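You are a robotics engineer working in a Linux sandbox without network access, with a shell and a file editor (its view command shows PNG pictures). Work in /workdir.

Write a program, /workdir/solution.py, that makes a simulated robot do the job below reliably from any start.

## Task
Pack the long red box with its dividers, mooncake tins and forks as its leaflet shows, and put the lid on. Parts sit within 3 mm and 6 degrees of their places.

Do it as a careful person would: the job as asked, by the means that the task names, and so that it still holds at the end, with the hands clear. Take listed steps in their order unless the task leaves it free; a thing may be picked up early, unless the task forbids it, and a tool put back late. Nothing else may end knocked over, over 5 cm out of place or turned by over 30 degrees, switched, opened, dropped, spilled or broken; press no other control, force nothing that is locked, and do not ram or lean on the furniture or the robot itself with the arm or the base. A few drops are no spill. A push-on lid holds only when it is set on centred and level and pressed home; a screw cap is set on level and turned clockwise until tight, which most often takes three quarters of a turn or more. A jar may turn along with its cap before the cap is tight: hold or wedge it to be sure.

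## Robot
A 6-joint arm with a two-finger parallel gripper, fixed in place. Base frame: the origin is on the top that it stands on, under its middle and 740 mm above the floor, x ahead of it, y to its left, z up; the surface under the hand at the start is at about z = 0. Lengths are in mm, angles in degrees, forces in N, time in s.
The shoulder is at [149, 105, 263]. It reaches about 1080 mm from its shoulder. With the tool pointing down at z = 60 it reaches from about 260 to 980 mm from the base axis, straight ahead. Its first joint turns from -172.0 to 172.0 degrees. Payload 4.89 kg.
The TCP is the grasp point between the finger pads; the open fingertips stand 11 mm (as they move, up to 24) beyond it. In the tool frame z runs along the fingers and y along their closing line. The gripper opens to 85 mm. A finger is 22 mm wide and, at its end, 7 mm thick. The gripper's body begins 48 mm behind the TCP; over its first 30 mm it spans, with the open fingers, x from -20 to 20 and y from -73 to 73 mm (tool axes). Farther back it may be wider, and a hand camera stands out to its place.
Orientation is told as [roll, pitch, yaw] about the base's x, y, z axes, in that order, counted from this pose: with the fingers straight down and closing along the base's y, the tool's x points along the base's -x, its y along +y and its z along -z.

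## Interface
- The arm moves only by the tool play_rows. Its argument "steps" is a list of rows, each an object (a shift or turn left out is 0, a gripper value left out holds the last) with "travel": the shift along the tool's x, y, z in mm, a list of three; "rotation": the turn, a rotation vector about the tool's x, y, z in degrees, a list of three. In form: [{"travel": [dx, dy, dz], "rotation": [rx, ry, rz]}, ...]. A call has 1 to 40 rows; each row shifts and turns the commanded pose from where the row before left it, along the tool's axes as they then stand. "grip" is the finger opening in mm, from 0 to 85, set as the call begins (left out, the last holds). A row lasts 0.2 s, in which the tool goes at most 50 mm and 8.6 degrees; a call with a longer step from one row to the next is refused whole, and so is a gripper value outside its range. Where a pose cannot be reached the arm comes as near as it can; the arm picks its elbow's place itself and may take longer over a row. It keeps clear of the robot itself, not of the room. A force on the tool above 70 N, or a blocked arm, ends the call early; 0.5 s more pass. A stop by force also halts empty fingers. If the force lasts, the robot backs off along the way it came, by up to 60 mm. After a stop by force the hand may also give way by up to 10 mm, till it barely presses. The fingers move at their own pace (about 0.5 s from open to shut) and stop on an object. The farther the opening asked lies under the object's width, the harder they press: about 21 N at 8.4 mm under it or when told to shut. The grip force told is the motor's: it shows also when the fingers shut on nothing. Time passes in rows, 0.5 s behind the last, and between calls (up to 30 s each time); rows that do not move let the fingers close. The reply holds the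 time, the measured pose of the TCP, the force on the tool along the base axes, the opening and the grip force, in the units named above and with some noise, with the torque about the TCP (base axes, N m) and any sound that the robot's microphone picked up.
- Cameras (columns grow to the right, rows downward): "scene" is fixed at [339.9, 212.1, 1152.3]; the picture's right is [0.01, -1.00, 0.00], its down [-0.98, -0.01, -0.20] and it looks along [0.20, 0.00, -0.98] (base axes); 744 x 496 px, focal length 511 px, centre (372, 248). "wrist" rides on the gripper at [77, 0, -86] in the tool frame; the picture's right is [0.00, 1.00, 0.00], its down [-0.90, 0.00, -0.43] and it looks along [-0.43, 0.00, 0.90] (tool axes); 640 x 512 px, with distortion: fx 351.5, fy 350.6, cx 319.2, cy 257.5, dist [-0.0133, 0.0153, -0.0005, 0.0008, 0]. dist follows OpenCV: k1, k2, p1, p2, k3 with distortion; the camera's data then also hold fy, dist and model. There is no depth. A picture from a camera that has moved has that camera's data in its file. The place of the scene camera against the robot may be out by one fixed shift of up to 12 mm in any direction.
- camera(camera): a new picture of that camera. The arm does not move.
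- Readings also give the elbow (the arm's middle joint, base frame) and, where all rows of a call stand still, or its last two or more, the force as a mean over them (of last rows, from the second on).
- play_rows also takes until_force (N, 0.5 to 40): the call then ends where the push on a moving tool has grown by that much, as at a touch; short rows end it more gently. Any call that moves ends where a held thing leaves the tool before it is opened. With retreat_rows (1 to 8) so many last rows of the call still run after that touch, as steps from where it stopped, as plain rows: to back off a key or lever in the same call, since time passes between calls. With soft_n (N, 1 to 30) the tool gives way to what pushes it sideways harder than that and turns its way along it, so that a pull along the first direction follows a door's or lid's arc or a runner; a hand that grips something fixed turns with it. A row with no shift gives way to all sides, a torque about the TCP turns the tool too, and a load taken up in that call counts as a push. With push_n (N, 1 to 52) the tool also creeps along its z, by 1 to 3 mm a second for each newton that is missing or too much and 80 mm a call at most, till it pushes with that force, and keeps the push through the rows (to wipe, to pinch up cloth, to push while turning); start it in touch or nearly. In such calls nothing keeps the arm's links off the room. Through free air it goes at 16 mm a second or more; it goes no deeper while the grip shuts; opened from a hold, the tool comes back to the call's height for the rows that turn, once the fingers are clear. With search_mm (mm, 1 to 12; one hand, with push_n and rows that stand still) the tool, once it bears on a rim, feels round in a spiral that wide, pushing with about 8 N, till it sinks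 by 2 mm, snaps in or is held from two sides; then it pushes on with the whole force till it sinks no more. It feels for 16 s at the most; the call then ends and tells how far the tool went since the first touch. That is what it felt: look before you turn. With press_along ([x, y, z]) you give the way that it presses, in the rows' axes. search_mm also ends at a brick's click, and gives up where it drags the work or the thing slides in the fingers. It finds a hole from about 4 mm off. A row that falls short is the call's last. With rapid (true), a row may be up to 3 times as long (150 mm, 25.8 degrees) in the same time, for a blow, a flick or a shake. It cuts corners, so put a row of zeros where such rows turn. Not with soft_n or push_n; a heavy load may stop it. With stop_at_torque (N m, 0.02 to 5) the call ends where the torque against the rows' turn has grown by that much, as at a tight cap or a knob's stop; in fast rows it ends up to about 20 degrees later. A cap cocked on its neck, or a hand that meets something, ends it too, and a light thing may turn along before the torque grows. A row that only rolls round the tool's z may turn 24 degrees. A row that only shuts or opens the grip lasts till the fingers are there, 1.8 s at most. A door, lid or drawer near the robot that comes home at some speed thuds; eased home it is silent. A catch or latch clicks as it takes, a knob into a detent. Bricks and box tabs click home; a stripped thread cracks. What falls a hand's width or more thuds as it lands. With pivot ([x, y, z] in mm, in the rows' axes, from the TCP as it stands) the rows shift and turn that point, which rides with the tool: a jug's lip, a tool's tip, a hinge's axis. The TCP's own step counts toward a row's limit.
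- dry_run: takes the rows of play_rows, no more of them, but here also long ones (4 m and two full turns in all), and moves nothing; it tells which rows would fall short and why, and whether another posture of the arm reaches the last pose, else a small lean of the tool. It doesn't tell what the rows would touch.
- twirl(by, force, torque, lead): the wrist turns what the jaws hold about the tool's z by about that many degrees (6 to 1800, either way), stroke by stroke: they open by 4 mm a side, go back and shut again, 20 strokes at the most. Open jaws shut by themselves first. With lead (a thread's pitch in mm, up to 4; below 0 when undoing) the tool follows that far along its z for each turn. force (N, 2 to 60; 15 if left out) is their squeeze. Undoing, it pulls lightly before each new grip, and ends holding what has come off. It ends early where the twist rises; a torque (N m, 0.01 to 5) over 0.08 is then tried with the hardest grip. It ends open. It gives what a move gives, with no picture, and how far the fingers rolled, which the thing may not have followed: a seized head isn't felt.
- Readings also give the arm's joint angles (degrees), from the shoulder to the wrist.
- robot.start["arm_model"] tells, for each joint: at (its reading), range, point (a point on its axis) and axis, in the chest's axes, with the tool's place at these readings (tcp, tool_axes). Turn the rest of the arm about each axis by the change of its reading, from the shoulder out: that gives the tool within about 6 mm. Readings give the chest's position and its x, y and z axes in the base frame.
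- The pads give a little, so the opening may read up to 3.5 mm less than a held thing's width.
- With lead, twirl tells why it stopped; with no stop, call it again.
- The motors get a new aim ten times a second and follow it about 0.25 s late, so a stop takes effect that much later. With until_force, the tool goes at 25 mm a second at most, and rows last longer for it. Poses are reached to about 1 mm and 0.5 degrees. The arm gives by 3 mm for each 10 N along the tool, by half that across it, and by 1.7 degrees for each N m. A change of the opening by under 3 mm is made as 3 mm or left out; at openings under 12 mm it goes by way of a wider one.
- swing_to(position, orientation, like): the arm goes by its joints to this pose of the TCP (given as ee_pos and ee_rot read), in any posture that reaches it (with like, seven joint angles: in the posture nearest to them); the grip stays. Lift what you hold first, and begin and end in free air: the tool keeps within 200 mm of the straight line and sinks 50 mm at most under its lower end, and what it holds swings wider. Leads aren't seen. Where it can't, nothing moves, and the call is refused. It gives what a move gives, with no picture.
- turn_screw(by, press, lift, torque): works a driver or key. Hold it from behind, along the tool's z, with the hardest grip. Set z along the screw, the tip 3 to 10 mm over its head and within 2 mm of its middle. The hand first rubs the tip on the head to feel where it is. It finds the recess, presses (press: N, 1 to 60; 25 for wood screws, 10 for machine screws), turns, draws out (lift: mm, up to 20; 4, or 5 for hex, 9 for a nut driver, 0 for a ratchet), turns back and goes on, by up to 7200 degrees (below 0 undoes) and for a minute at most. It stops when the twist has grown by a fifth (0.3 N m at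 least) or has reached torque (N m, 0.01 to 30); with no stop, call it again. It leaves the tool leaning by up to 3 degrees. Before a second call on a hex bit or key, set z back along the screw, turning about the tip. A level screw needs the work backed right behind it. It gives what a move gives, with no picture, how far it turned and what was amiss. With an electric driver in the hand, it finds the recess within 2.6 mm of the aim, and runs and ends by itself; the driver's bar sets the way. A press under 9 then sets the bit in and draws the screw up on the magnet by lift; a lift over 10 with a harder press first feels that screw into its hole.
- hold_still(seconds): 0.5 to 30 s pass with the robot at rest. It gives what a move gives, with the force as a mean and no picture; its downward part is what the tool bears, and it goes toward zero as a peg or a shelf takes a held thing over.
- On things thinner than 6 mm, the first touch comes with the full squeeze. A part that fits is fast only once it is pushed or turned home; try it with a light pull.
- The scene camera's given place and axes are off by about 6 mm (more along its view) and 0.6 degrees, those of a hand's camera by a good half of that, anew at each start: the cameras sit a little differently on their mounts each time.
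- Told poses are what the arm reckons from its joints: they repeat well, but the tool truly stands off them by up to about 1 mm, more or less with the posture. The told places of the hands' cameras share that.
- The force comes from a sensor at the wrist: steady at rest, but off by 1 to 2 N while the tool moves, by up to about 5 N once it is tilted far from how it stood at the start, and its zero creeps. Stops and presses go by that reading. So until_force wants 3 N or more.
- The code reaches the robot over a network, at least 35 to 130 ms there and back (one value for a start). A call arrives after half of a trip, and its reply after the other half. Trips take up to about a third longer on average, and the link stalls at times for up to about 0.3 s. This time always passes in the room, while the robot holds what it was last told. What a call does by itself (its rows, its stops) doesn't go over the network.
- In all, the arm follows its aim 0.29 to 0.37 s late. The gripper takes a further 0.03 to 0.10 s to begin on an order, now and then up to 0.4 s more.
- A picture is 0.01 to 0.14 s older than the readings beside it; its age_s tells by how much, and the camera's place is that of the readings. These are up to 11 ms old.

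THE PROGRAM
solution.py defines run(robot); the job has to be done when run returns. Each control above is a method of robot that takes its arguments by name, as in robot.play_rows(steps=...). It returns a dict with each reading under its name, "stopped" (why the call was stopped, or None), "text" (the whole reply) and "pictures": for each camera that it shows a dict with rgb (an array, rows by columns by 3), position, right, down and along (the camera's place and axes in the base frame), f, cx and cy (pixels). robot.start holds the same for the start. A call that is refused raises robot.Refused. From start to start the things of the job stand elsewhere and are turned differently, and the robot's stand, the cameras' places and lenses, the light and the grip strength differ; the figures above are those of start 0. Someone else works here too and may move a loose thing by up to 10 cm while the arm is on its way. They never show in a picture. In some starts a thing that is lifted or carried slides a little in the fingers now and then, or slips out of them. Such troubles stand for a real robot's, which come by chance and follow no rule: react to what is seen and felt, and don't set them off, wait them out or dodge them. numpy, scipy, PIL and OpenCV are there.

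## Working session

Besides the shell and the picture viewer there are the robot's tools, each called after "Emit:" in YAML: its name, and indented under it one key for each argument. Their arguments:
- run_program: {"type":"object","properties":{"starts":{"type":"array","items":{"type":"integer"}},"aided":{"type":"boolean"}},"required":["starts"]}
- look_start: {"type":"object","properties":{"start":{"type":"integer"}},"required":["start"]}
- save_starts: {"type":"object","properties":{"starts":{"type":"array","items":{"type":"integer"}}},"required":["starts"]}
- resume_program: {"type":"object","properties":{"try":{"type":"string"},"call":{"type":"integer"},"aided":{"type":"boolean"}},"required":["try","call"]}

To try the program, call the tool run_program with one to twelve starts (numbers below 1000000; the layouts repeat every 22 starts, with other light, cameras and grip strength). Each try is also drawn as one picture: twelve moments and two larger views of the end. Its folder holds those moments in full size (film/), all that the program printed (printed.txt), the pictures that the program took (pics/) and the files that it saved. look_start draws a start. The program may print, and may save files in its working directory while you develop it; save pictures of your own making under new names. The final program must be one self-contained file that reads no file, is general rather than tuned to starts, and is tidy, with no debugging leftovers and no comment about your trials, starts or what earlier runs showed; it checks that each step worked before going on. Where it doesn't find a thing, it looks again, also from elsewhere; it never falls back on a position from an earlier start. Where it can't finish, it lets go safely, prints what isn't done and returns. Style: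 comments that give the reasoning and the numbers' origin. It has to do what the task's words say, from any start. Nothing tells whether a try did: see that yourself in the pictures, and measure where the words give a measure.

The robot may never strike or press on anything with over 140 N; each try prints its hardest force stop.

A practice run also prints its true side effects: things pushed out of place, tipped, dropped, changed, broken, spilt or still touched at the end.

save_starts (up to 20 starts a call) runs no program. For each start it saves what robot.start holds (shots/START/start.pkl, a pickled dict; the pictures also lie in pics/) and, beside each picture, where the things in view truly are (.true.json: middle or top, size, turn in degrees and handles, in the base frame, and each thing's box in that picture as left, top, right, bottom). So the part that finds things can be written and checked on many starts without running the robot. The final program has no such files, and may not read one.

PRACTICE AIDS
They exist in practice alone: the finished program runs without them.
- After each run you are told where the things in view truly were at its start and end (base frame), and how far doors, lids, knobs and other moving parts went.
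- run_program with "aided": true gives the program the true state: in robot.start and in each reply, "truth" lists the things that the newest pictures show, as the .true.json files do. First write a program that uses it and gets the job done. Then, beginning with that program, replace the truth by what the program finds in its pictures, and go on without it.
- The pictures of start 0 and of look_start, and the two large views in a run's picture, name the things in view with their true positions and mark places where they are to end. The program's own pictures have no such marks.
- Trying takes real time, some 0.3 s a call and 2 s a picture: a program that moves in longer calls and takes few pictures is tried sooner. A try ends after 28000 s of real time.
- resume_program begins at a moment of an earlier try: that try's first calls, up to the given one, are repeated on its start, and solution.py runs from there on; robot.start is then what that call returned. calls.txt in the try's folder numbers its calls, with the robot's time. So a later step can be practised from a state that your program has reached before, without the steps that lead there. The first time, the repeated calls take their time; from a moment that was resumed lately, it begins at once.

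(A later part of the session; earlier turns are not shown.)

```bash
cd /workdir/dev; sed -n 400,760p p2_vision.py
```

```text
        for _ in range(3):
            peak = np.clip(peak, 1, len(offsets) - 2)
            peak += np.argmax([fall[rows, peak + k] for k in (-1, 0, 1)], 0) - 1
        peak = np.clip(peak, 1, len(offsets) - 2)
        a, b, c = (fall[rows, peak + k] for k in (-1, 0, 1))
        offset = offsets[peak] + np.clip((a - c) / (a - 2 * b + c - 1e-6) / 8, -0.25, 0.25)
        # Wood grain and noise make slopes of up to 4 grey levels a pixel, less in a shadow.
        light = samples[2][0].mean((1, 2))
        good = (b > np.clip(light / 20, 1.5, 5)) & (a > 0) & (c > 0)
        found, shown = good & (np.abs(offset) < 1), seen[:, len(offsets) // 2]
        quality = found.sum() / max(shown.sum(), 20)
        # The long sides also match a thing that has slid along them; its ends don't.
        ends = minimum_filter1d(seen, 21)[:, len(offsets) // 2] & (np.abs(normals[:, 0]) > 0.6)
        if ends.sum() > 2:
            quality = min(quality, found[ends].mean() + 0.25)
        return points[good], (normals / pixel)[good], offset[good], quality

    def measure(self, view, frame):
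        """The frame of a level thing near the guess, and the quality of the match."""
        frame, quality, error = fit(self, [view], frame, (20, 20, self.HEIGHT, FIXED, FIXED, 10))
        # Edges that all run one way leave the place open.
        return frame, quality if error[:2].max() < 0.6 else 0.0


class Box(Plain):
    HEIGHT = 5              # it has to be found before the camera is calibrated
    yaws = range(0, 180, 6)

    def __init__(self):
        # In this channel the rim is as bright as the inner walls, so only its outer edge shows.
        super().__init__('box', (302, 145, 34), (115, 45, 45), (0.4, -1, 0.3),
                         [[(-151, -72.3, 0), (151, 72.3, 12)], [(-146.1, -67.1, 1), (146.1, 67.1, 34)]])
        inside = self.covers(self.places(5, 12))
        self.pattern = Pattern(hues(np.where(inside[..., None], self.colour, WOOD)),
                               lambda rgb, seen: hues(np.where(seen[..., None], rgb, WOOD)), 22, 5)
        self.filled = Pattern(np.float32(inside), self.unlike_wood, 22, 5)

    @staticmethod
    def unlike_wood(rgb, seen):
        """The light shifts the wood's hue by up to 0.03; the box's lies 0.13 off."""
        unlike = (norm((hues(rgb) - hues(WOOD))[..., :2], axis=2) - 0.03) / 0.05
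        return np.float32(np.where(seen, unlike.clip(0, 1), 0.5))

    def spot(self, view, centre, radius, most):
        """An empty box is known by its colour, a filled one only by its shape, which counts for less."""
        shapes = self.filled.spot(view, pose(*centre), radius, self.yaws, most)
        return super().spot(view, centre, radius, most) + [(0.5 * like, frame) for like, frame in shapes]


def gold_lines(kind, lines, level, step):
    """A pattern of dividers; lines holds the middle (x, y) and the length of each."""
    places = kind.places(step, 14)
    drawn = np.float32(sum((np.abs(places - (x, y)) < (length / 2, 3)).all(-1) for x, y, length in lines))
    return Pattern(relief(drawn, np.ones_like(drawn), 1.2, 4),
                   lambda rgb, seen: relief((rgb[..., 1] - rgb[..., 2]) / 400, seen, 0.8, 4), level, step)


class Divider(Plain):
    yaws = range(0, 180, 2)

    def __init__(self, name, length):
        super().__init__(name, (length, 3, 26), (200, 155, 60), (0, 1, -1))
        self.pattern = gold_lines(self, [(0, 0, length)], 20, 2)


class Holder(Plain):
    """The tray that the dividers stand in; it is known by them."""

    GOOD = 0.62
    yaws = range(0, 360, 3)

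    def __init__(self, slots):
        self.slots = [(kind, pose(x, y, 5)) for kind, x, y in slots]
        super().__init__('divider holder', (300, 112, 13), (195, 185, 168), LONG.channel,
                         [apply(slot, kind.blocks[0]).clip((-np.inf, -np.inf, 13)) for kind, slot in self.slots])
        self.pattern = gold_lines(self, [(x, y, kind.size[0]) for kind, x, y in slots], 23, 4)


class Fallen(Plain):
    """A part that may lie any way up.  It is measured in several views, by where its colour ends."""

    GOOD = 0.4              # shaded sides and neighbours of its own colour leave gaps in the outline

    def __init__(self, kind, channel, marks, blocks=None):
        """channel weighs the hues; marks holds short lines (middle, half of its run, the face's
        normal) across a print or notch that tells the top from the bottom."""
        super().__init__(kind.name, kind.size, kind.colour, channel, blocks)
        self.is_round, self.marks = kind.is_round, np.array(marks, float)
        if self.is_round:
            # A prism of 36 faces is within 0.1 mm of the tin.
            radius, height = self.size[0] / 2, self.size[2]
            turns = [pose(yaw=angle)[:3, :3] for angle in range(0, 360, 10)]
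            edges = ([[(radius, 0, z), (0, 1, 0), (1, 0, 0), (0, 0, np.sign(z - 1))] for z in (0, height)]
                     + [[(radius, 0, z), (0, 0, 1.5), pose(yaw=5)[:3, 0], pose(yaw=-5)[:3, 0]]
                        for z in np.linspace(4, height - 4, 9)])
            self.points, self.along, self.side_a, self.side_b = np.vstack(
                [edges @ turn.T for turn in turns]).transpose(1, 0, 2)
            self.owner = np.zeros(len(self.points))

    def shine(self, rgb):
        """0 for the wood and 100 for the part's own colour."""
        own = (hues(self.colour) - hues(WOOD)) @ self.channel
        return np.minimum(100 * ((hues(rgb) - hues(WOOD)) @ self.channel) / own, 100)

    def votes(self, views, points, others):
        """For each point, how many views show the part's colour there, less two for each that doesn't.

        A view has no say where a known thing is in the way, or lends its own like colour.
        """
        table, votes = np.resize(points, (len(points) // 1000 + 1, 1000, 3)), []
        for view in views:
            # Gloss can halve the colour.  Widened by 2 pixels, a thin edge doesn't fall between the points.
            coloured = cv2.dilate(np.float32(blur(self.shine(view.image[..., :3]), 1) > 33), np.ones((5, 5)))
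            votes.append(cv2.remap((3 * coloured - 2) * (view.image[..., 3] > 0.95), view.pixels(table), None,
                                   cv2.INTER_NEAREST).ravel()[:len(points)])
        likely = (np.array(votes) > 0).sum(0) >= 2
        points, votes = points[likely], np.array(votes)[:, likely]
        for other in others:
            for solid in other.solids():
                is_alike = self.shine(other.kind.colour) > 40 and solid.half[2] > 3
                votes[:, solid.distance(points) < 1] = 0
                votes[np.array([solid.hides(view.eye, points, is_alike) for view in views])] = 0
        result = np.zeros(len(likely))
        result[likely] = votes.sum(0)
        return result

    def guesses(self, lump):
        """Frames that fill the lump, in enough attitudes for one of them to be near."""
        own = self.blocks[0].mean(0)
        if self.is_round:
            turns = [pose(yaw=yaw, pitch=pitch) for pitch, step in ((0, 360), (45, 60), (90, 30))
                     for yaw in range(0, 180 if pitch == 90 else 360, step)]
            return [shifted(turn, *lump.mean(0)) @ pose(*-own) for turn in turns]
        axis = np.linalg.svd(lump - lump.mean(0), full_matrices=False)[2][0]
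        turn = pose(*lump.mean(0), np.degrees(np.arctan2(axis[1], axis[0])), -np.degrees(np.arcsin(axis[2])))
        # Part of it may be hidden, so either end of the lump may be the true one.
        ends = np.percentile(apply(inv(turn), lump)[:, 0], (1, 99)) + self.size[0] * np.array([0.5, -0.5])
        return [turn @ pose(x, roll=roll) @ pose(*-own) for x in ends for roll in range(0, 180, 30)]

    def marked(self, views, frame, screens):
        """How much more the marks show than a plain face would; 0 where they can't be seen."""
        middles, runs, normals = self.marks.transpose(1, 0, 2)
        lines = apply(frame, middles[:, None] + runs[:, None] * np.linspace(-1, 1, 17)[:, None])
        contrasts = []
        for view in views:
            rgb, seen = view.at(lines)
            sight = apply(inv(frame), view.eye) - middles
            shown = seen.all(1) & ((sight * normals).sum(1) > 0.3 * norm(sight, axis=1))
            for solid in screens:
                shown &= ~solid.hides(view.eye, lines[:, 8])
            contrasts += list(np.ptp(np.log(rgb[shown] + 15), axis=1).max(1))
        return np.median(contrasts) - 0.2 if contrasts else 0

    def refine(self, views, frame, reaches, screens=(), turn=25):
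        spread = 15, 15, 15, turn, turn, FIXED if self.is_round else turn
        return fit(self, views, frame, spread, reaches, screens, self.blocks[0].mean(0))[:2]

    def find(self, views, centre, last, others):
        """The part's frame near the centre or its last frame, and the quality of the match."""
        screens = [solid for other in others for solid in other.solids()]
        side, (low, high) = np.arange(-200, 201, 4), self.blocks[0]
        points = np.stack(np.meshgrid(centre[0] + side, centre[1] + side, np.arange(2, 110, 4)), -1).reshape(-1, 3)
        lumps = sorted(clumps(points[self.votes(views, points, others) >= 2], 7), key=len, reverse=True)
        guesses = [guess for lump in lumps[:3] if len(lump) > 25 for guess in self.guesses(lump)]
        rough = [self.refine(views, guess, (16, 12, 8, 5)) for guess in guesses + [last]]
        fine = [self.refine(views, frame, (8, 5, 3, 2), screens)
                for frame, _ in sorted(rough, key=lambda found: -found[1])[:5]]
        # Edges alone can also be those of other things, so the inside has to have the colour too.
        inside = low + (high - low) * list(itertools.product(np.linspace(0.2, 0.8, 4), repeat=3))
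        fine = [found for found in fine if np.mean(self.votes(views, apply(found[0], inside), others) > 0) > 0.4]
        frame, quality = max(fine, key=lambda found: found[1], default=(np.eye(4), 0.0))
        # The outline is the same from either side, and upside down.
        middle = pose(*(low + high) / 2)
        frame = frame @ middle @ pose(yaw=180 * (frame[2, 1] < 0)) @ inv(middle)
        # From so low a fall, only a tin can come to stand on its head.
        return max((turned for turned in (frame, frame @ middle @ pose(pitch=180) @ inv(middle))
                    if self.is_round or turned[2, 2] > -0.7),
                   key=lambda turned: self.marked(views, turned, screens)), quality


def clumps(points, apart):
    """The points, split where they lie more than so far apart."""
    tree = cKDTree(points)
    count, number = connected_components(tree.sparse_distance_matrix(tree, apart), directed=False)
    return [points[number == k] for k in range(count)]


# Points on a thing, a direction for each, how far it has to move that way, and the match's quality.
NO_EVIDENCE = np.zeros((0, 3)), np.zeros((0, 3)), np.zeros(0), 0.0

PALE_GOLD = (245, 215, 115)
RED = Tin('red', (200, 35, 30), PALE_GOLD,
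          '-11.9,5.4 -1.9,5.4; -10.3,2.6 -3.5,2.6 -3.5,-1.2 -10.3,-1.2 -10.3,2.6; -9.1,-2.2 -8.3,-5.2;'
          '-4.5,-2.2 -5.7,-5.2; -12.5,-6 -1.5,-6; 1.9,5.4 3.7,4; 1.3,1.6 3.1,0.2; 1.5,-6 3.9,-2.2;'
          '8.3,6 8.3,-1.4; 6.1,3.6 4.9,-0.4; 10.5,3.8 12.3,0.2; 11.9,-0.4 9.3,-4.2 4.9,-6.6')
GOLD = Tin('gold', (215, 160, 50), (130, 30, 15),
           '-11.4,5.5 -2,5.5; -7.2,5.5 -8.8,-5.9; -10.8,0.3 -3.6,0.3 -3.6,-5.9; -12.2,-5.9 -1,-5.9;'
           '4.8,6.3 1.4,0.7; 3.2,2.9 3.2,-6.5; 6.6,3.1 11.8,3.1; 5.6,-4.3 12.8,-4.3')
GREEN = Tin('green', (45, 120, 70), PALE_GOLD,
            '-2.1,6.1 -10.3,4.9; -12.1,3.1 -1.5,3.1; -6.9,5.3 -6.9,-0.7; -12.3,-0.9 -6.9,3.1 -1.3,-0.9;'
            '-9.7,-1.5 -3.9,-1.5 -3.9,-6.7 -9.7,-6.7 -9.7,-1.5; -9.7,-4.1 -3.9,-4.1; 6.9,6.3 6.9,-6.5;'
            '1.5,0.3 12.5,0.3; 3.1,4.7 4.9,2.3; 10.9,4.7 8.9,2.3; 1.7,-5.1 6.9,0 12.3,-5.1')
BLUE = Tin('blue', (40, 75, 140), PALE_GOLD,
           '-11.3,4 -3.9,4; -7.3,6.4 -7.3,1.6; -12.5,1.4 -1.5,1.4; -2.7,5.8 -6.9,1 -12.5,-2.8;'
           '-8.3,-0.6 -8.3,-5.8 -2.3,-6 -2.1,-4.4; -3.5,-1.2 -8.3,-3.2; 1.3,3.4 12.3,3.4;'
           '1.9,-0.4 7.1,-0.4; 4.5,-0.4 4.5,-4.6; 1.3,-5.4 7.5,-3.8; 10.3,6 11.9,4.6;'
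           '7.9,6.2 8.7,-0.6 10.5,-4.6 12.1,-6.2 12.5,-4')
TINS = RED, GOLD, GREEN, BLUE

CARTON = Carton(
    '-32.8,2.3 -34.5,3.8 -38,3.8 -40,1.5 -40,-1.5 -38,-3.8 -34.5,-3.8 -32.8,-2.3;'
    '-31,-3.7 -27.7,3.7 -24.4,-3.7; -30,-1.4 -25.4,-1.4;'
    '-21.2,3.7 -21.2,-3.7; -16.2,3.7 -21,-1; -19,0.5 -15.7,-3.7;'
    '-7.1,3.6 -12.4,3.6 -12.4,-3.6 -6.9,-3.6; -12.4,0 -7.5,0;'
    '4.3,3.6 -0.8,3.6 -0.8,-3.7; -0.8,-0.3 4.1,-0.3;'
    '8.6,3.7 11.6,3.7 13.6,1.5 13.6,-1.5 11.6,-3.7 8.6,-3.7 6.6,-1.5 6.6,1.5 8.6,3.7;'
    '16.6,-3.7 16.6,3.6 21,3.6 22.2,1.5 21,-0.4 16.6,-0.4; 20.2,-0.4 22.3,-3.7;'
    '25.4,3.7 25.4,-3.7; 30.4,3.7 25.6,-1; 27.6,0.5 30.9,-3.7;'
    '39.8,2.4 38.5,3.8 35.5,3.8 34.4,2 35.5,0.6 39,-0.4 40.2,-2 39,-3.8 35.5,-3.8 34,-2.4')

LID = Printed('lid', (302, 145, 40), (200, 40, 35), PALE_GOLD, [
    (1.6, [rectangle(143.4, 64.5)]),
    (4.8, [scallops(41.6, -99.2), scallops(41.6, 99.2)]),
    (69.4, strokes('0,0 0,0')),
    (3.8, strokes('-10.8,-14.4 -6.6,-6.9 -6.3,12.9 8.1,12.9 8.1,-12.9 4.8,-13.8; -6.3,4.5 8.1,4.5;'
                  '-6.3,-3.9 8.1,-3.9', -99.2)
     + strokes('-7.5,14.7 -12.6,4.2; -9.6,8.7 -3,8.7 -5.1,4.5; -8.4,3.6 -8.4,-12 -3,-7.8;'
               '0.6,14.1 2.7,9; 10.5,14.1 8.1,9; -1.5,6.3 13.2,6.3; -2.7,-1.8 14.1,-1.8;'
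               '2.7,6.3 2.4,-6.9 -0.9,-14.4; 9.3,6.3 9.3,-14.1', 99.2))], 1.0, bare=28)

BOX = Box()
FLOOR = 6                   # height of the box's floor
PARTITION = 113             # x of the wall between the box's main bay and its fork bay
LONG, SHORT = Divider('long divider', 254), Divider('short divider', 128)
HOLDER = Holder([(LONG, 0, 42), (SHORT, -75, 7), (SHORT, 75, 7), (SHORT, 75, -28)])
# Only a tin's top is printed.  The long divider is notched from above, the short from below.
RING = [apply(pose(yaw=angle), [(17.5, 0, 42), (5, 0, 0), (0, 0, 1)]) for angle in range(0, 360, 20)]
LETTERS = [[(x, 0, 38), (8, 0, 0), (0, 0, 1)] for x in (-30, -15, 0, 15, 30)]
REDNESS, YELLOWNESS, LIGHTNESS = (2, 0.5, 0), (-1, -1, 0), (0, 0.2, 1)
FALLEN = {RED: Fallen(RED, REDNESS, RING), GREEN: Fallen(GREEN, (-2, -0.5, 0), RING),
          GOLD: Fallen(GOLD, YELLOWNESS, RING), BLUE: Fallen(BLUE, (-1, 0.5, 0), RING),
          LONG: Fallen(LONG, YELLOWNESS, [[(x, 1.5 * y, 21), (7, 0, 0), (0, y, 0)]
                                          for x in (-64.5, 0, 64.5) for y in (-1, 1)]),
          SHORT: Fallen(SHORT, YELLOWNESS, [[(0, 1.5 * y, 5), (7, 0, 0), (0, y, 0)] for y in (-1, 1)]),
          # Only the side that a fallen carton turns to the light stands out from the wood.
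          CARTON: Fallen(CARTON, LIGHTNESS, LETTERS, [[(-61, 11, 0), (61, 12, 38)]]),
          LID: Fallen(LID, REDNESS, [[(x, 0, 40), (25, 0, 0), (0, 0, 1)] for x in (-99, 99)])}
# The levels at which things stand in the box and in the holder.
SEATS = {BOX: {**dict.fromkeys((*TINS, CARTON, LONG, SHORT), FLOOR), LID: 12},
         HOLDER: {**dict.fromkeys(TINS, 13), CARTON: 9, LONG: 5, SHORT: 5},
         LID: dict.fromkeys(TINS, 40)}


# --------------------------------------------------------------------------
# Finding and measuring
# --------------------------------------------------------------------------

def levers(points, normals):
    """How far each point moves along its normal for a shift (mm) and turn (degrees)."""
    return np.hstack([normals, np.radians(np.cross(points, normals))])


def solve(rows, offsets, spread, drift, reach):
    """Least squares that lets outliers go, held near the first guess by its spread.

    Returns the step and its covariance.  Inliers lie within 0.4 pixels.
    """
    stiffness = np.diag((0.4 / np.array(spread, float)) ** 2)
    weights = np.ones(len(offsets))
    for width in np.geomspace(reach, max(0.5, reach / 8), 5):
        system = rows.T @ (rows * weights[:, None]) + stiffness
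        step = np.linalg.solve(system, rows.T @ (weights * offsets) - stiffness @ drift)
        weights = 1 / (1 + ((offsets - rows @ step) / width) ** 2) ** 2
    return step, 0.4 ** 2 * inv(system)


def fit(kind, views, frame, spread=STANDING, reaches=(12, 8, 5, 3, 2, 2), screens=(), pivot=None):
    """Moves the frame till the thing matches the views.

    Returns it with the quality of the match, and with the standard deviations
    that are left.  The spread is about the pivot, or about the thing's middle.
    """
    pivot = kind.size * [0, 0, 0.5] if pivot is None else np.array(pivot)
    drift = np.zeros(6)
    for reach in reaches:
        points, normals, offsets, quality = zip(*[kind.evidence(view, frame, reach, screens)
                                                  for view in views])
        step, covariance = solve(levers(np.vstack(points) - pivot, np.vstack(normals)),
                                 np.concatenate(offsets), spread, drift, reach)
        frame = frame @ pose(*pivot) @ twist(step) @ pose(*-pivot)
        drift += step
    return frame, np.mean(quality), np.sqrt(np.diag(covariance))


def calibrate(views, box):
    """The wrist camera's true pose against the told one, and the box's frame.

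    The box is seen from several sides, and only the right mounting makes the
    views agree.  The mounting is off by some 4 mm and 0.4 degrees.
    """
    mount, drift = np.eye(4), np.zeros(12)
    for reach in (14, 10, 6, 3, 2, 2):
        rows, offsets, quality = [], [], []
        for view in views:
            view.camera = view.told @ mount
            points, normals, offset, share = BOX.evidence(view, box, reach)
            seen = inv(view.camera) @ box
            rows.append(np.hstack([levers(points, normals),
                                   -levers(apply(seen, points), normals @ seen[:3, :3].T)]))
            offsets.append(offset)
            quality.append(share)
        step, _ = solve(np.vstack(rows), np.concatenate(offsets), STANDING + (4, 4, 4, 0.4, 0.4, 0.4),
                        drift, reach)
        box, mount, drift = box @ twist(step[:6]), mount @ twist(step[6:]), drift + step
    for view in views:
        view.camera = view.told @ mount
    return mount, box, min(quality)


def partition_shown(view, box):
    """How clearly the light top edge of the fork bay's partition shows at the box's +x end."""
    x, y = np.meshgrid(PARTITION + np.array([-4, 0, 4]), np.arange(-55, 56, 5))
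    rgb, seen = view.at(apply(box, np.dstack([x, y, np.full(x.shape, BOX.size[2])])))
    ridge = rgb[:, 1, 0] - rgb[:, ::2, 0].max(1)
    return np.median(np.where(seen.all(1), ridge, 0))


def stereo(views):
    """Points of the room that neighbouring views agree on, found by sweeping through depth."""
    def grain(view):
        light = np.log(view.image[..., :3].sum(2) + 40)
        # A hidden pixel gets a value that matches nothing.
        return np.where(cv2.erode(view.image[..., 3], np.ones((7, 7))) > 0.95,
                        blur(light, 0.8) - blur(light, 3), 9).astype(np.float32)

    first, own = views[0], grain(views[0])
    others = [(inv(view.camera) @ first.camera, grain(view)) for view in views[1:]]
    # Inverse depths from 1100 mm to 170 mm, one pixel of shift apart.
    step = 1 / (first.focal * max(norm(seen[:3, 3]) for seen, _ in others))
    nearness = np.arange(1 / 1100, 1 / 170, step)
    costs = np.zeros((len(nearness), *own.shape), np.float32)
    for cost, near in zip(costs, nearness):
        for seen, other in others:
            warp = first.lens @ (seen[:3, :3] + np.outer(seen[:3, 3], [0, 0, near])) @ inv(first.lens)
            moved = cv2.warpPerspective(other, warp, own.shape[::-1], borderValue=9,
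                                        flags=cv2.INTER_LINEAR | cv2.WARP_INVERSE_MAP)
            cost += cv2.blur(np.abs(moved - own), (7, 7)) / len(others)
    texture = cv2.blur(np.abs(own), (7, 7))
    row, column = np.nonzero((texture > 0.012) & (texture < 0.4) & (np.abs(own) > 0.7 * texture))
    costs, index = costs[:, row, column], np.arange(len(row))
    best = np.clip(costs.argmin(0), 1, len(nearness) - 2)
    a, b, c = (costs[best + k, index] for k in (-1, 0, 1))
    costs[np.abs(np.arange(len(nearness))[:, None] - best) < 3] = 9
    # A match counts if it is close, and far better than at any other depth.
    sure = (b < 0.5 * texture[row, column]) & (b < 0.55 * costs.min(0)) & (np.maximum(a, c) < 0.5)
    near = nearness[best] + step * np.clip((a - c) / (2 * (np.maximum(a, c) - b) + 1e-9), -1, 1)
    rays = np.column_stack([column, row, np.ones(len(row))]) @ inv(first.lens).T
    return apply(first.camera, (rays / near[:, None])[sure])
```

```bash
cd /workdir/dev; cat p3_bench.py
```

```text
# --------------------------------------------------------------------------
# What is where
# --------------------------------------------------------------------------

class Thing:
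    def __init__(self, kind, frame):
        self.kind, self.frame = kind, frame
        self.in_hand = None         # its frame in the tool's, while it is held
        self.grip = None            # how it is held
        self.origin = frame         # where it last stood
        self.has_fallen = False     # it may lie any way up, and on anything
        self.tried = []             # the holds that have been used on it
        self.dragged = []           # and the shifts

    @property
    def position(self):
        return self.frame[:3, 3]

    @property
    def middle(self):
        return apply(self.frame, self.kind.size * (0, 0, 0.5))

    def corners(self):
        return apply(self.frame, self.kind.corners())

    def edges(self):
        """Points along its upper and lower outline."""
        corners = self.corners()
        return corners if self.kind.is_round else np.vstack(np.linspace(corners, np.roll(corners, 2, 0), 9))

    def solids(self):
        if self.kind is BOX:
            walls = ([(x, 0, 3, 134) for x in (-144.7, PARTITION, 144.7)]
                     + [(0, y, 292, 3) for y in (-65.7, 65.7)])
            # The floor is taken a little low, so that it doesn't hide the foot of what stands on it.
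            return ([Solid(self.frame @ pose(x, y), (*size, 34)) for x, y, *size in walls]
                    + [Solid(self.frame, (302, 145, FLOOR - 2))])
        knob = [Solid(self.frame, (28, 28, 64), True)] if self.kind is LID else []
        return [self.kind.solid(self.frame)] + knob


class Cloud:
    """Whatever else stands on the table (leaflets, posts, its raised edge), as points."""

    def __init__(self, points):
        self.tree = cKDTree(points)

    def distance(self, points):
        # The points are good to about 3 mm; far ones don't matter.
        return np.minimum(self.tree.query(points, distance_upper_bound=120)[0], 120) - 3


class Bench:
    """Keeps track of the things, and looks for them."""

    # How many there are of each kind that is searched for; the dividers come with their holder.
    WANTED = {LID: 1, BOX: 1, HOLDER: 1, CARTON: 1, RED: 2, GOLD: 2, GREEN: 2, BLUE: 2}

    def __init__(self, robot):
        self.robot, self.arm = robot, Arm(robot)
        self.things, self.sightings, self.held = [], [], None
        # Things whose place is no longer known, and places where a thing turned out not to be.
        self.lost, self.mirages = [], []
        self.points = np.zeros((0, 3))
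        self.bumps = []             # tool poses at which the arm has met something unseen
        self.mount = np.eye(4)
        self.camera = inv(self.arm.tool) @ View(robot.start['pictures']['wrist']).told
        # The scene camera is aimed at the work.
        scene = View(robot.start['pictures']['scene'])
        self.middle = scene.eye - scene.camera[:3, 2] * scene.eye[2] / scene.camera[2, 2]
        self.start = self.arm.tool
        # Until the table has been surveyed, only the air from the starting height up counts as free.
        self.unknown = [Solid(pose(), (4000, 4000, self.start[2, 3] - 30))]

    def all(self, kind):
        return [thing for thing in self.things if thing.kind is kind and thing not in self.lost]

    @property
    def box(self):
        return next(thing for thing in self.things if thing.kind is BOX)

    def solids(self, without=()):
        return ([solid for thing in self.things if thing is not self.held and thing not in without
                 for solid in thing.solids()] + self.unknown + [Cloud(self.points)])

    def screens(self, subject):
        """What may hide part of a thing's outline."""
        return [solid for thing in self.things
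                if thing is not subject and norm(thing.position - subject.position) < 300
                for solid in thing.solids()]

    def load(self):
        """Points of the thing in the hand, in the tool frame."""
        return self.held and Thing(self.held.kind, self.held.in_hand).edges()

    def travel(self, goal):
        self.arm.travel(goal, self.solids(), self.load())

    def beyond(self, points):
        """How far points lie outside the ground that the robot and the things found enclose."""
        ground = np.vstack([self.middle, self.start[:3, 3], self.arm.kin.origin, (0, 100, 0)]
                           + [thing.corners() for thing in self.things])
        sides = ConvexHull(ground[:, :2]).equations
        return (points[..., :2] @ sides[:, :2].T + sides[:, 2]).max(-1)

    def strain(self, tools):
        """How awkward each tool pose is, on a scale where a degree of lean counts 1.

        A wall may stand right behind the table, so the hand should stay over the work.
        """
        q = np.nan_to_num(self.arm.kin.joints(tools))
        now = np.nan_to_num(self.arm.kin.joints(self.arm.tool[None]))[0]
        bulk = hand_spheres(85)[-8:]
        centres = bulk[:, :3] @ tools[:, :2, :3].transpose(0, 2, 1) + tools[:, None, :2, 3]
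        beyond = (self.beyond(centres) + bulk[:, 3]).max(1)
        return (np.degrees(np.arccos(np.clip(-tools[:, 2, 2], -1, 1)))
                + 0.02 * np.abs(q[:, 5] - now[5]) + 0.5 * np.maximum(np.abs(q[:, 2] - 86) - 64, 0)
                + 0.5 * np.maximum(beyond - 50, 0)
                + sum(50 * are_alike(tools, bump, 100) for bump in self.bumps))

    # ----- looking

    def look(self, past_load=True):
        """A wrist picture with the hand masked, and the thing in it too unless that is the subject."""
        view = View(self.robot.camera(camera='wrist')['pictures']['wrist'], self.mount)
        view.hide_hand(self.arm.tool, self.arm.opening)
        if self.held is not None:
            self.held.frame = self.arm.tool @ self.held.in_hand
            if past_load:
                view.hide(self.held.corners())
        return view

    def look_at(self, points, distance, avoid=(), yaw=None, sides=()):
        """Takes the wrist camera to where it sees the points, and not from the places to avoid.

        yaw is a turn of the hand to keep near, and sides are directions to look from.
        """
        target = points.mean(0)
        # The fingers hide the picture's lower corners, so the aim lies 11 degrees above its middle.
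        aim = apply(self.camera, distance * np.array([0, -0.19, 0.98]))
        turns = np.array(list(itertools.product(np.arange(0, 360, 15.0), range(-45, 46, 15))))
        tools = np.array([pose(*target, *turn) @ DOWN @ pose(*-aim) for turn in turns])
        cameras = tools @ self.camera
        seen = (points - cameras[:, None, :3, 3]) @ cameras[:, :3, :3]
        across, down = np.abs(seen[..., 0]) / seen[..., 2], seen[..., 1] / seen[..., 2]
        hidden = (across > 0.85) | (np.abs(down) > 0.68) | ((down > 0.12) & (across > 0.33))
        sight = (cameras[:, :3, 3] - target) / distance
        room = clearance(self.arm.kin, tools, 85, self.solids(), self.load())
        cost = (0.6 * self.strain(tools) + 0.4 * np.degrees(np.arccos(sight[:, 2].clip(-1, 1)))
                + 60 * hidden.mean(1) + np.maximum(40 - room, 0))
        if yaw is not None:
            cost += 0.3 * np.abs(wrap(turns[:, 0] - yaw))
        if sides:
            cost += 2 * np.degrees(np.arccos(np.inner(sight, sides).max(1).clip(-1, 1)))
        for eye in avoid:
            # Glare is gone some 25 degrees away.
            cost += 120 * np.maximum(0.45 - norm(sight - (eye - target) / norm(eye - target), axis=1), 0)
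        for best in np.argsort(cost)[:6]:
            if room[best] > 15 and self.arm.route(tools[best], self.solids(), self.load()) is not None:
                self.travel(tools[best])
                if self.held is None and self.arm.opening < 80:
                    self.arm.grip(85)
                return self.look()
        raise Trouble('there is no place to look from')

    def seated(self, kind, frame):
        """The frame on the level at which such a thing stands there."""
        levels = [SEATS[other.kind].get(kind, 0) for other in self.things
                  if other.kind in SEATS and other.kind.covers(apply(inv(other.frame), frame[:3, 3]))]
        return pose(*frame[:2, 3], max(levels, default=0), yaw_of(frame))

    def is_taken(self, kind, frame, thing=None):
        """Whether another thing of that kind is known there; the lid can pass for the box."""
        return any(other is not thing and other.kind.covers(apply(inv(other.frame), frame[:3, 3]), 5)
                   for other in self.all(kind) + self.all(LID) * (kind is BOX) if other is not self.held)

    def detect(self, view, centre):
        """Enters the things that a view shows and that are still missing."""
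        for kind in self.missing():
            for likeness, frame in kind.spot(view, (*centre[:2], 0), 420, 3):
                frame, quality = kind.measure(view, self.seated(kind, frame))
                if (quality < kind.GOOD or kind not in self.missing() or self.is_taken(kind, frame)
                        or any(false is kind and norm(place - frame[:3, 3]) < 30 for false, place in self.mirages)
                        or kind is HOLDER and likeness < 0.42
                        or kind is BOX and max(partition_shown(view, frame @ pose(yaw=turn))
                                               for turn in (0, 180)) < 12):
                    continue
                self.enter(kind, self.seated(kind, frame), view)

    def enter(self, kind, frame, view):
        for thing in self.lost:
            if thing.kind is kind:
                self.lost.remove(thing)
                self.moved(thing, frame)
                return
        self.things.append(Thing(kind, frame))
        self.sightings.append((self.things[-1], view))
        if kind is HOLDER:
            self.things += [Thing(divider, frame @ slot) for divider, slot in HOLDER.slots]

    def missing(self):
        return [kind for kind, count in self.WANTED.items() if len(self.all(kind)) < count]

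    def triple(self, target, distance, avoid):
        """Three views round a corner, as stereo needs them; fewer where there is no room."""
        views = [self.look_at(target + np.pad(rectangle(130, 130)[:4], ((0, 0), (0, 1))), distance, avoid)]
        here = self.arm.tool
        # Steps of 45 mm across the line of sight; of each two, the one with more room is taken.
        for axis in self.camera[:3, :2].T:
            steps = np.array([here @ pose(*axis * side) for side in (-45, 45)])
            room = np.minimum(clearance(self.arm.kin, steps, 85, self.solids()), 40)
            step = steps[(room - self.strain(steps)).argmax()]
            if self.arm.route(step, self.solids(), self.load()) is not None:
                self.travel(step)
                views.append(self.look())
        return views

    def overview(self, target, distance=520, avoid=()):
        """Looks for the missing things and for all that stands tall; returns where it looked from."""
        views = self.triple(target, distance, avoid)
        for view in views[::2]:
            self.detect(view, target)
        if len(views) == 3:
            self.add_points(stereo(views))
        return views[0].eye

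    def add_points(self, points):
        """Keeps the points above the table that have company and aren't the robot's own."""
        points = points[(points[:, 2] > 30) & (points[:, 2] < self.start[2, 3])]
        points = points[np.min([solid.distance(points) for solid in FIXED_SOLIDS[1:]], 0) > 25]
        company = cKDTree(points).query_ball_point(points, 7, return_length=True)
        cells = np.round(points[company >= 10] / 4)
        self.points = np.unique(np.vstack([self.points, 4 * cells]), axis=0)
        self.drop_points()

    def drop_points(self):
        """Drops specks, and the job's own things, which are kept track of one by one.

        Stereo puts points on an outline up to 30 mm too high.
        """
        for thing in self.things:
            ghost = Solid(thing.frame, thing.kind.size + (0, 0, 30), thing.kind.is_round)
            self.points = self.points[ghost.distance(self.points) > 14]
        self.points = np.vstack([self.points[:0]] + [group for group in clumps(self.points, 9) if len(group) >= 15])

    def verify_points(self, avoid):
        """Stereo now and then mismatches a pattern, so a lone speck over the work has to show twice."""
        kept, again = [self.points[:0]], []
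        for group in clumps(self.points, 9):
            middle = group.mean(0)
            # Beside the work, only what is high can be in the hand's way.
            if len(group) < 60 and self.beyond(middle) < (150 if middle[2] > 120 else 0):
                if not any(norm(place - middle) < 150 for place, _ in again):
                    with contextlib.suppress(Trouble):
                        views = self.triple(middle, 400, avoid)
                        again += [(middle, cKDTree(stereo(views)))] if len(views) == 3 else []
                shown = [np.mean(tree.query(group)[0] < 12) for place, tree in again if norm(place - middle) < 150]
                if shown and max(shown) < 0.3:
                    continue
            kept.append(group)
        self.points = np.vstack(kept)

    def hints(self):
        """Where the scene camera suggests that the missing things are, then places all round."""
        scene = View(self.robot.camera(camera='scene')['pictures']['scene'])
        hits = [(likeness, frame[:3, 3]) for kind in self.missing()
                for likeness, frame in kind.spot(scene, self.middle, 700, self.WANTED[kind])
                if likeness > 0.45 and not any(norm(thing.position - frame[:3, 3]) < 50
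                                               for thing in self.all(kind))]
        return ([place for _, place in sorted(hits, key=lambda hit: -hit[0])]
                + [thing.position for thing in self.all(HOLDER)]
                + [apply(pose(*self.middle, turn), (330, 0, 0)) for turn in (0, 180, 60, 240, 120, 300)])

    def search(self, visited):
        """Takes overviews until nothing is missing; a place is looked at from two sides at most."""
        for most in (1, 2):
            while self.missing():
                for place in self.hints():
                    earlier = [eye for there, eye in visited if norm(there - place) < 120]
                    if len(earlier) < most:
                        break
                else:
                    break
                try:
                    visited.append((place, self.overview(place, avoid=earlier)))
                except Trouble:
                    visited.append((place, place + (0, 0, 1)))
            if self.missing():
                self.mirages = []
        if self.missing():
            raise Trouble('not found: ' + ', '.join(map(str, self.missing())))

    def survey(self):
        """Finds all things and obstacles, and calibrates the wrist camera on the box."""
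        visited = [(self.middle, self.overview(self.middle))]
        self.search(visited)
        # Obstacles matter wherever the hand will work.
        for thing in self.things:
            if min(norm(place - thing.position) for place, _ in visited) > 230:
                visited.append((thing.position, self.overview(thing.position)))
        # The leaflet's top is out of such views, so the nearest tall thing gets one of its own.
        tall = self.points[self.points[:, 2] > 120]
        if len(tall):
            near = norm(tall - self.middle, axis=1)
            self.overview(np.append(tall[near < near.min() + 200, :2].mean(0), 150), 480)
        self.unknown = []
        self.drop_points()
        self.verify_points([eye for _, eye in visited])
        self.calibrate()
        for thing, view in self.sightings:
            view.camera = view.told @ self.mount
            if thing is not self.box:
                self.recognise(thing, view)

    def calibrate(self):
        box = self.box
        for _ in range(3):
            self.locate(box)
            yaw = yaw_of(box.frame)
            views = [self.look_at(apply(box.frame, BOX.corners() * 0.5 + (x, 0, 10)), distance, yaw=yaw + turn)
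                     for x, distance, turn in ((-50, 220, 90), (50, 220, 90), (0, 300, 180),
                                               (50, 200, 270), (-50, 280, 270), (0, 190, 0))]
            self.mount, frame, quality = calibrate(views, box.frame)
            if quality > Plain.GOOD:
                box.frame = max((frame, frame @ pose(yaw=180)),
                                key=lambda turned: sum(partition_shown(view, turned) for view in views))
                return
            self.mount = np.eye(4)
        raise Trouble('the views of the box do not agree')

    # ----- following the things

    def moved(self, thing, frame):
        """Enters a thing's new frame; what stands in it has gone along."""
        # These are measured by their outline, which is the same both ways round.
        if thing.kind in (BOX, LONG, SHORT) and abs(yaw_of(inv(thing.frame) @ frame)) > 90:
            frame = frame @ pose(yaw=180)
        for other in self.things:
            inside = thing.kind.covers(apply(inv(thing.frame), other.position)) and other.position[2] > 3
            if thing.kind in (BOX, HOLDER) and inside and other not in (thing, self.held):
                other.frame = frame @ inv(thing.frame) @ other.frame
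        thing.frame = frame

    def confirm(self, thing, view, spread=(4, 4, FIXED, FIXED, FIXED, 2)):
        """Measures a thing that should be where it was; tells whether it is."""
        frame, quality, error = fit(thing.kind, [view], thing.frame, spread, (7, 4, 3, 2, 2),
                                    self.screens(thing))
        # A divider's slot fixes it lengthwise; the box has to show an end.
        if (quality < Kind.STILL_THERE or gap(thing.frame, frame)[0] > 5
                or thing.kind is BOX and error[0] > 0.6):
            return False
        self.moved(thing, frame)
        return True

    def recognise(self, thing, view):
        """Measures a thing at or near its last place; someone may have moved it by up to 100 mm."""
        kind, old = thing.kind, self.seated(thing.kind, thing.frame)
        if isinstance(kind, Plain) and self.confirm(thing, view):
            return True

        def guesses():
            yield old
            yield from (frame for _, frame in kind.spot(view, old[:3, 3], 140, 3))

        for guess in guesses():
            frame, quality = kind.measure(view, self.seated(kind, guess))
            if quality > kind.GOOD and not self.is_taken(kind, frame, thing):
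                self.moved(thing, self.seated(kind, frame))
                return True
        return False

    def close_look(self, thing):
        """Looks at a thing from close by; failing that, from other sides and from farther off."""
        distance = 150 + 0.4 * thing.kind.size[0]
        # Only a slanting view shows whether a divider is right down in the box.
        is_in_box = isinstance(thing.kind, Divider) and thing.position[2] > FLOOR - 0.5
        sides, eyes = [(thing.frame @ pose(roll=roll))[:3, 2] for roll in (-20, 20) if is_in_box], []
        for farther in (0, 60, 150, 220):
            view = self.look_at(thing.corners(), distance + farther, eyes, sides=sides)
            if self.recognise(thing, view):
                return view
            eyes.append(view.eye)
        return None

    def look_round(self, thing, place):
        """Measures a fallen part near the place, from above and from four sides; tells whether it is there."""
        kind, views = thing.kind, []
        # It may stand higher than anything else does.
        self.unknown = [Solid(pose(*place[:2]), (300, 300, 90), True)]
        points = apply(pose(*place[:2], 20), np.pad(rectangle(50, 50)[:4], ((0, 0), (0, 1))))
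        for tilt, bearing in ((0, 0), (40, 0), (40, 90), (40, 180), (40, 270)):
            with contextlib.suppress(Trouble):
                views.append(self.look_at(points, 330 - 2 * tilt + 0.4 * kind.size[0],
                                          sides=[pose(yaw=bearing, pitch=tilt)[:3, 2]]))
        self.unknown = []
        if len(views) < 3:
            return False
        others = [other for other in self.things if other is not thing and norm(other.position - place) < 450]
        # The fall may have shifted what it hit.
        for other in others:
            if other.kind in (BOX, LID) and kind is not LID and other.kind.solid(other.frame).distance(place) < 90:
                any(self.recognise(other, view) for view in views[:2])
        for frame in kind.afloat(views, place) if isinstance(kind, Printed) else ():
            if not any(other.kind is kind and gap(other.frame, frame)[0] < 20 for other in others):
                thing.frame = frame
                return True
        frame, quality = FALLEN[kind].find([view.balance() for view in views], place, thing.frame, others)
        if quality < Fallen.GOOD:
            return False
        # A tin's turn is read later, so its x is laid uppermost; the rest are taken to point as they did.
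        turn = (np.degrees(np.arctan2(frame[2, 1], frame[2, 0])) if kind.is_round
                else 180 * (frame[:3, 0] @ thing.frame[:3, 0] < 0))
        frame, middle = frame @ pose(yaw=turn), pose(z=kind.size[2] / 2)
        # So narrow a face shows its roll only to 10 degrees; what is that nearly flat lies flat.
        if isinstance(kind, Divider) and abs(frame[2, 2]) < 0.2:
            frame = frame @ middle @ pose(roll=np.degrees(np.arctan(frame[2, 2] / frame[2, 1]))) @ inv(middle)
        thing.frame = frame
        return True

    def find_fallen(self, thing, places):
        """Looks for a fallen part round the places; tells whether it lies other than it should stand."""
        for place in places:
            if self.look_round(thing, place):
                # Views that are aimed at it measure it better.
                if norm((thing.middle - place)[:2]) > 90:
                    self.look_round(thing, thing.middle)
                seat = self.seated(thing.kind, thing.frame)
                thing.has_fallen = tilt_of(thing.frame) > 6 or abs(thing.position[2] - seat[2, 3]) > 4
                if not thing.has_fallen:
                    thing.frame = seat
                return thing.has_fallen
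        return False

    def is_back(self, thing):
        """Whether a fallen divider has dropped back into its slot, where its like hide it from the side."""
        back = Thing(thing.kind, thing.origin)
        view = self.look_at(back.corners(), 250)
        screens = [solid for other in self.all(HOLDER) + [self.box] for solid in other.solids()]
        frame, quality, _ = fit(back.kind, [view], back.frame, (1, 1, FIXED, FIXED, FIXED, 0.5), (4, 3, 2), screens)
        return quality > 0.7 and gap(frame, back.frame)[0] < 2

    def locate(self, thing):
        """Measures a thing and returns the view, or None if it has fallen and doesn't stand.

        If it isn't near its last place, the table is searched.
        """
        is_divider = isinstance(thing.kind, Divider)
        if thing.has_fallen and is_divider and tilt_of(thing.frame) == 0 and self.is_back(thing):
            thing.frame, thing.has_fallen = thing.origin, False
        if thing.has_fallen and self.find_fallen(thing, [thing.middle]):
            return None
        for _ in range(3):
            if thing not in self.lost:
                # A divider that lies flat can pass for one that stands.
                view = None if thing.has_fallen and is_divider else self.close_look(thing)
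                if view is not None:
                    thing.has_fallen = False
                    return view
                # A tin on its side can roll a long way.
                ring = np.array([apply(pose(*thing.middle, turn), (220, 0, 0)) for turn in range(0, 360, 60)])
                before = thing.frame
                places = ring[np.argsort(self.beyond(ring))] if thing.has_fallen else [thing.middle]
                if thing.kind in FALLEN and self.find_fallen(thing, places):
                    return None
                if thing.frame is not before:
                    continue
                if is_divider:
                    break
                self.lost.append(thing)
                self.mirages.append((thing.kind, thing.position))
            self.search([])
        raise Trouble(f'the {thing.kind} is not to be found')
```

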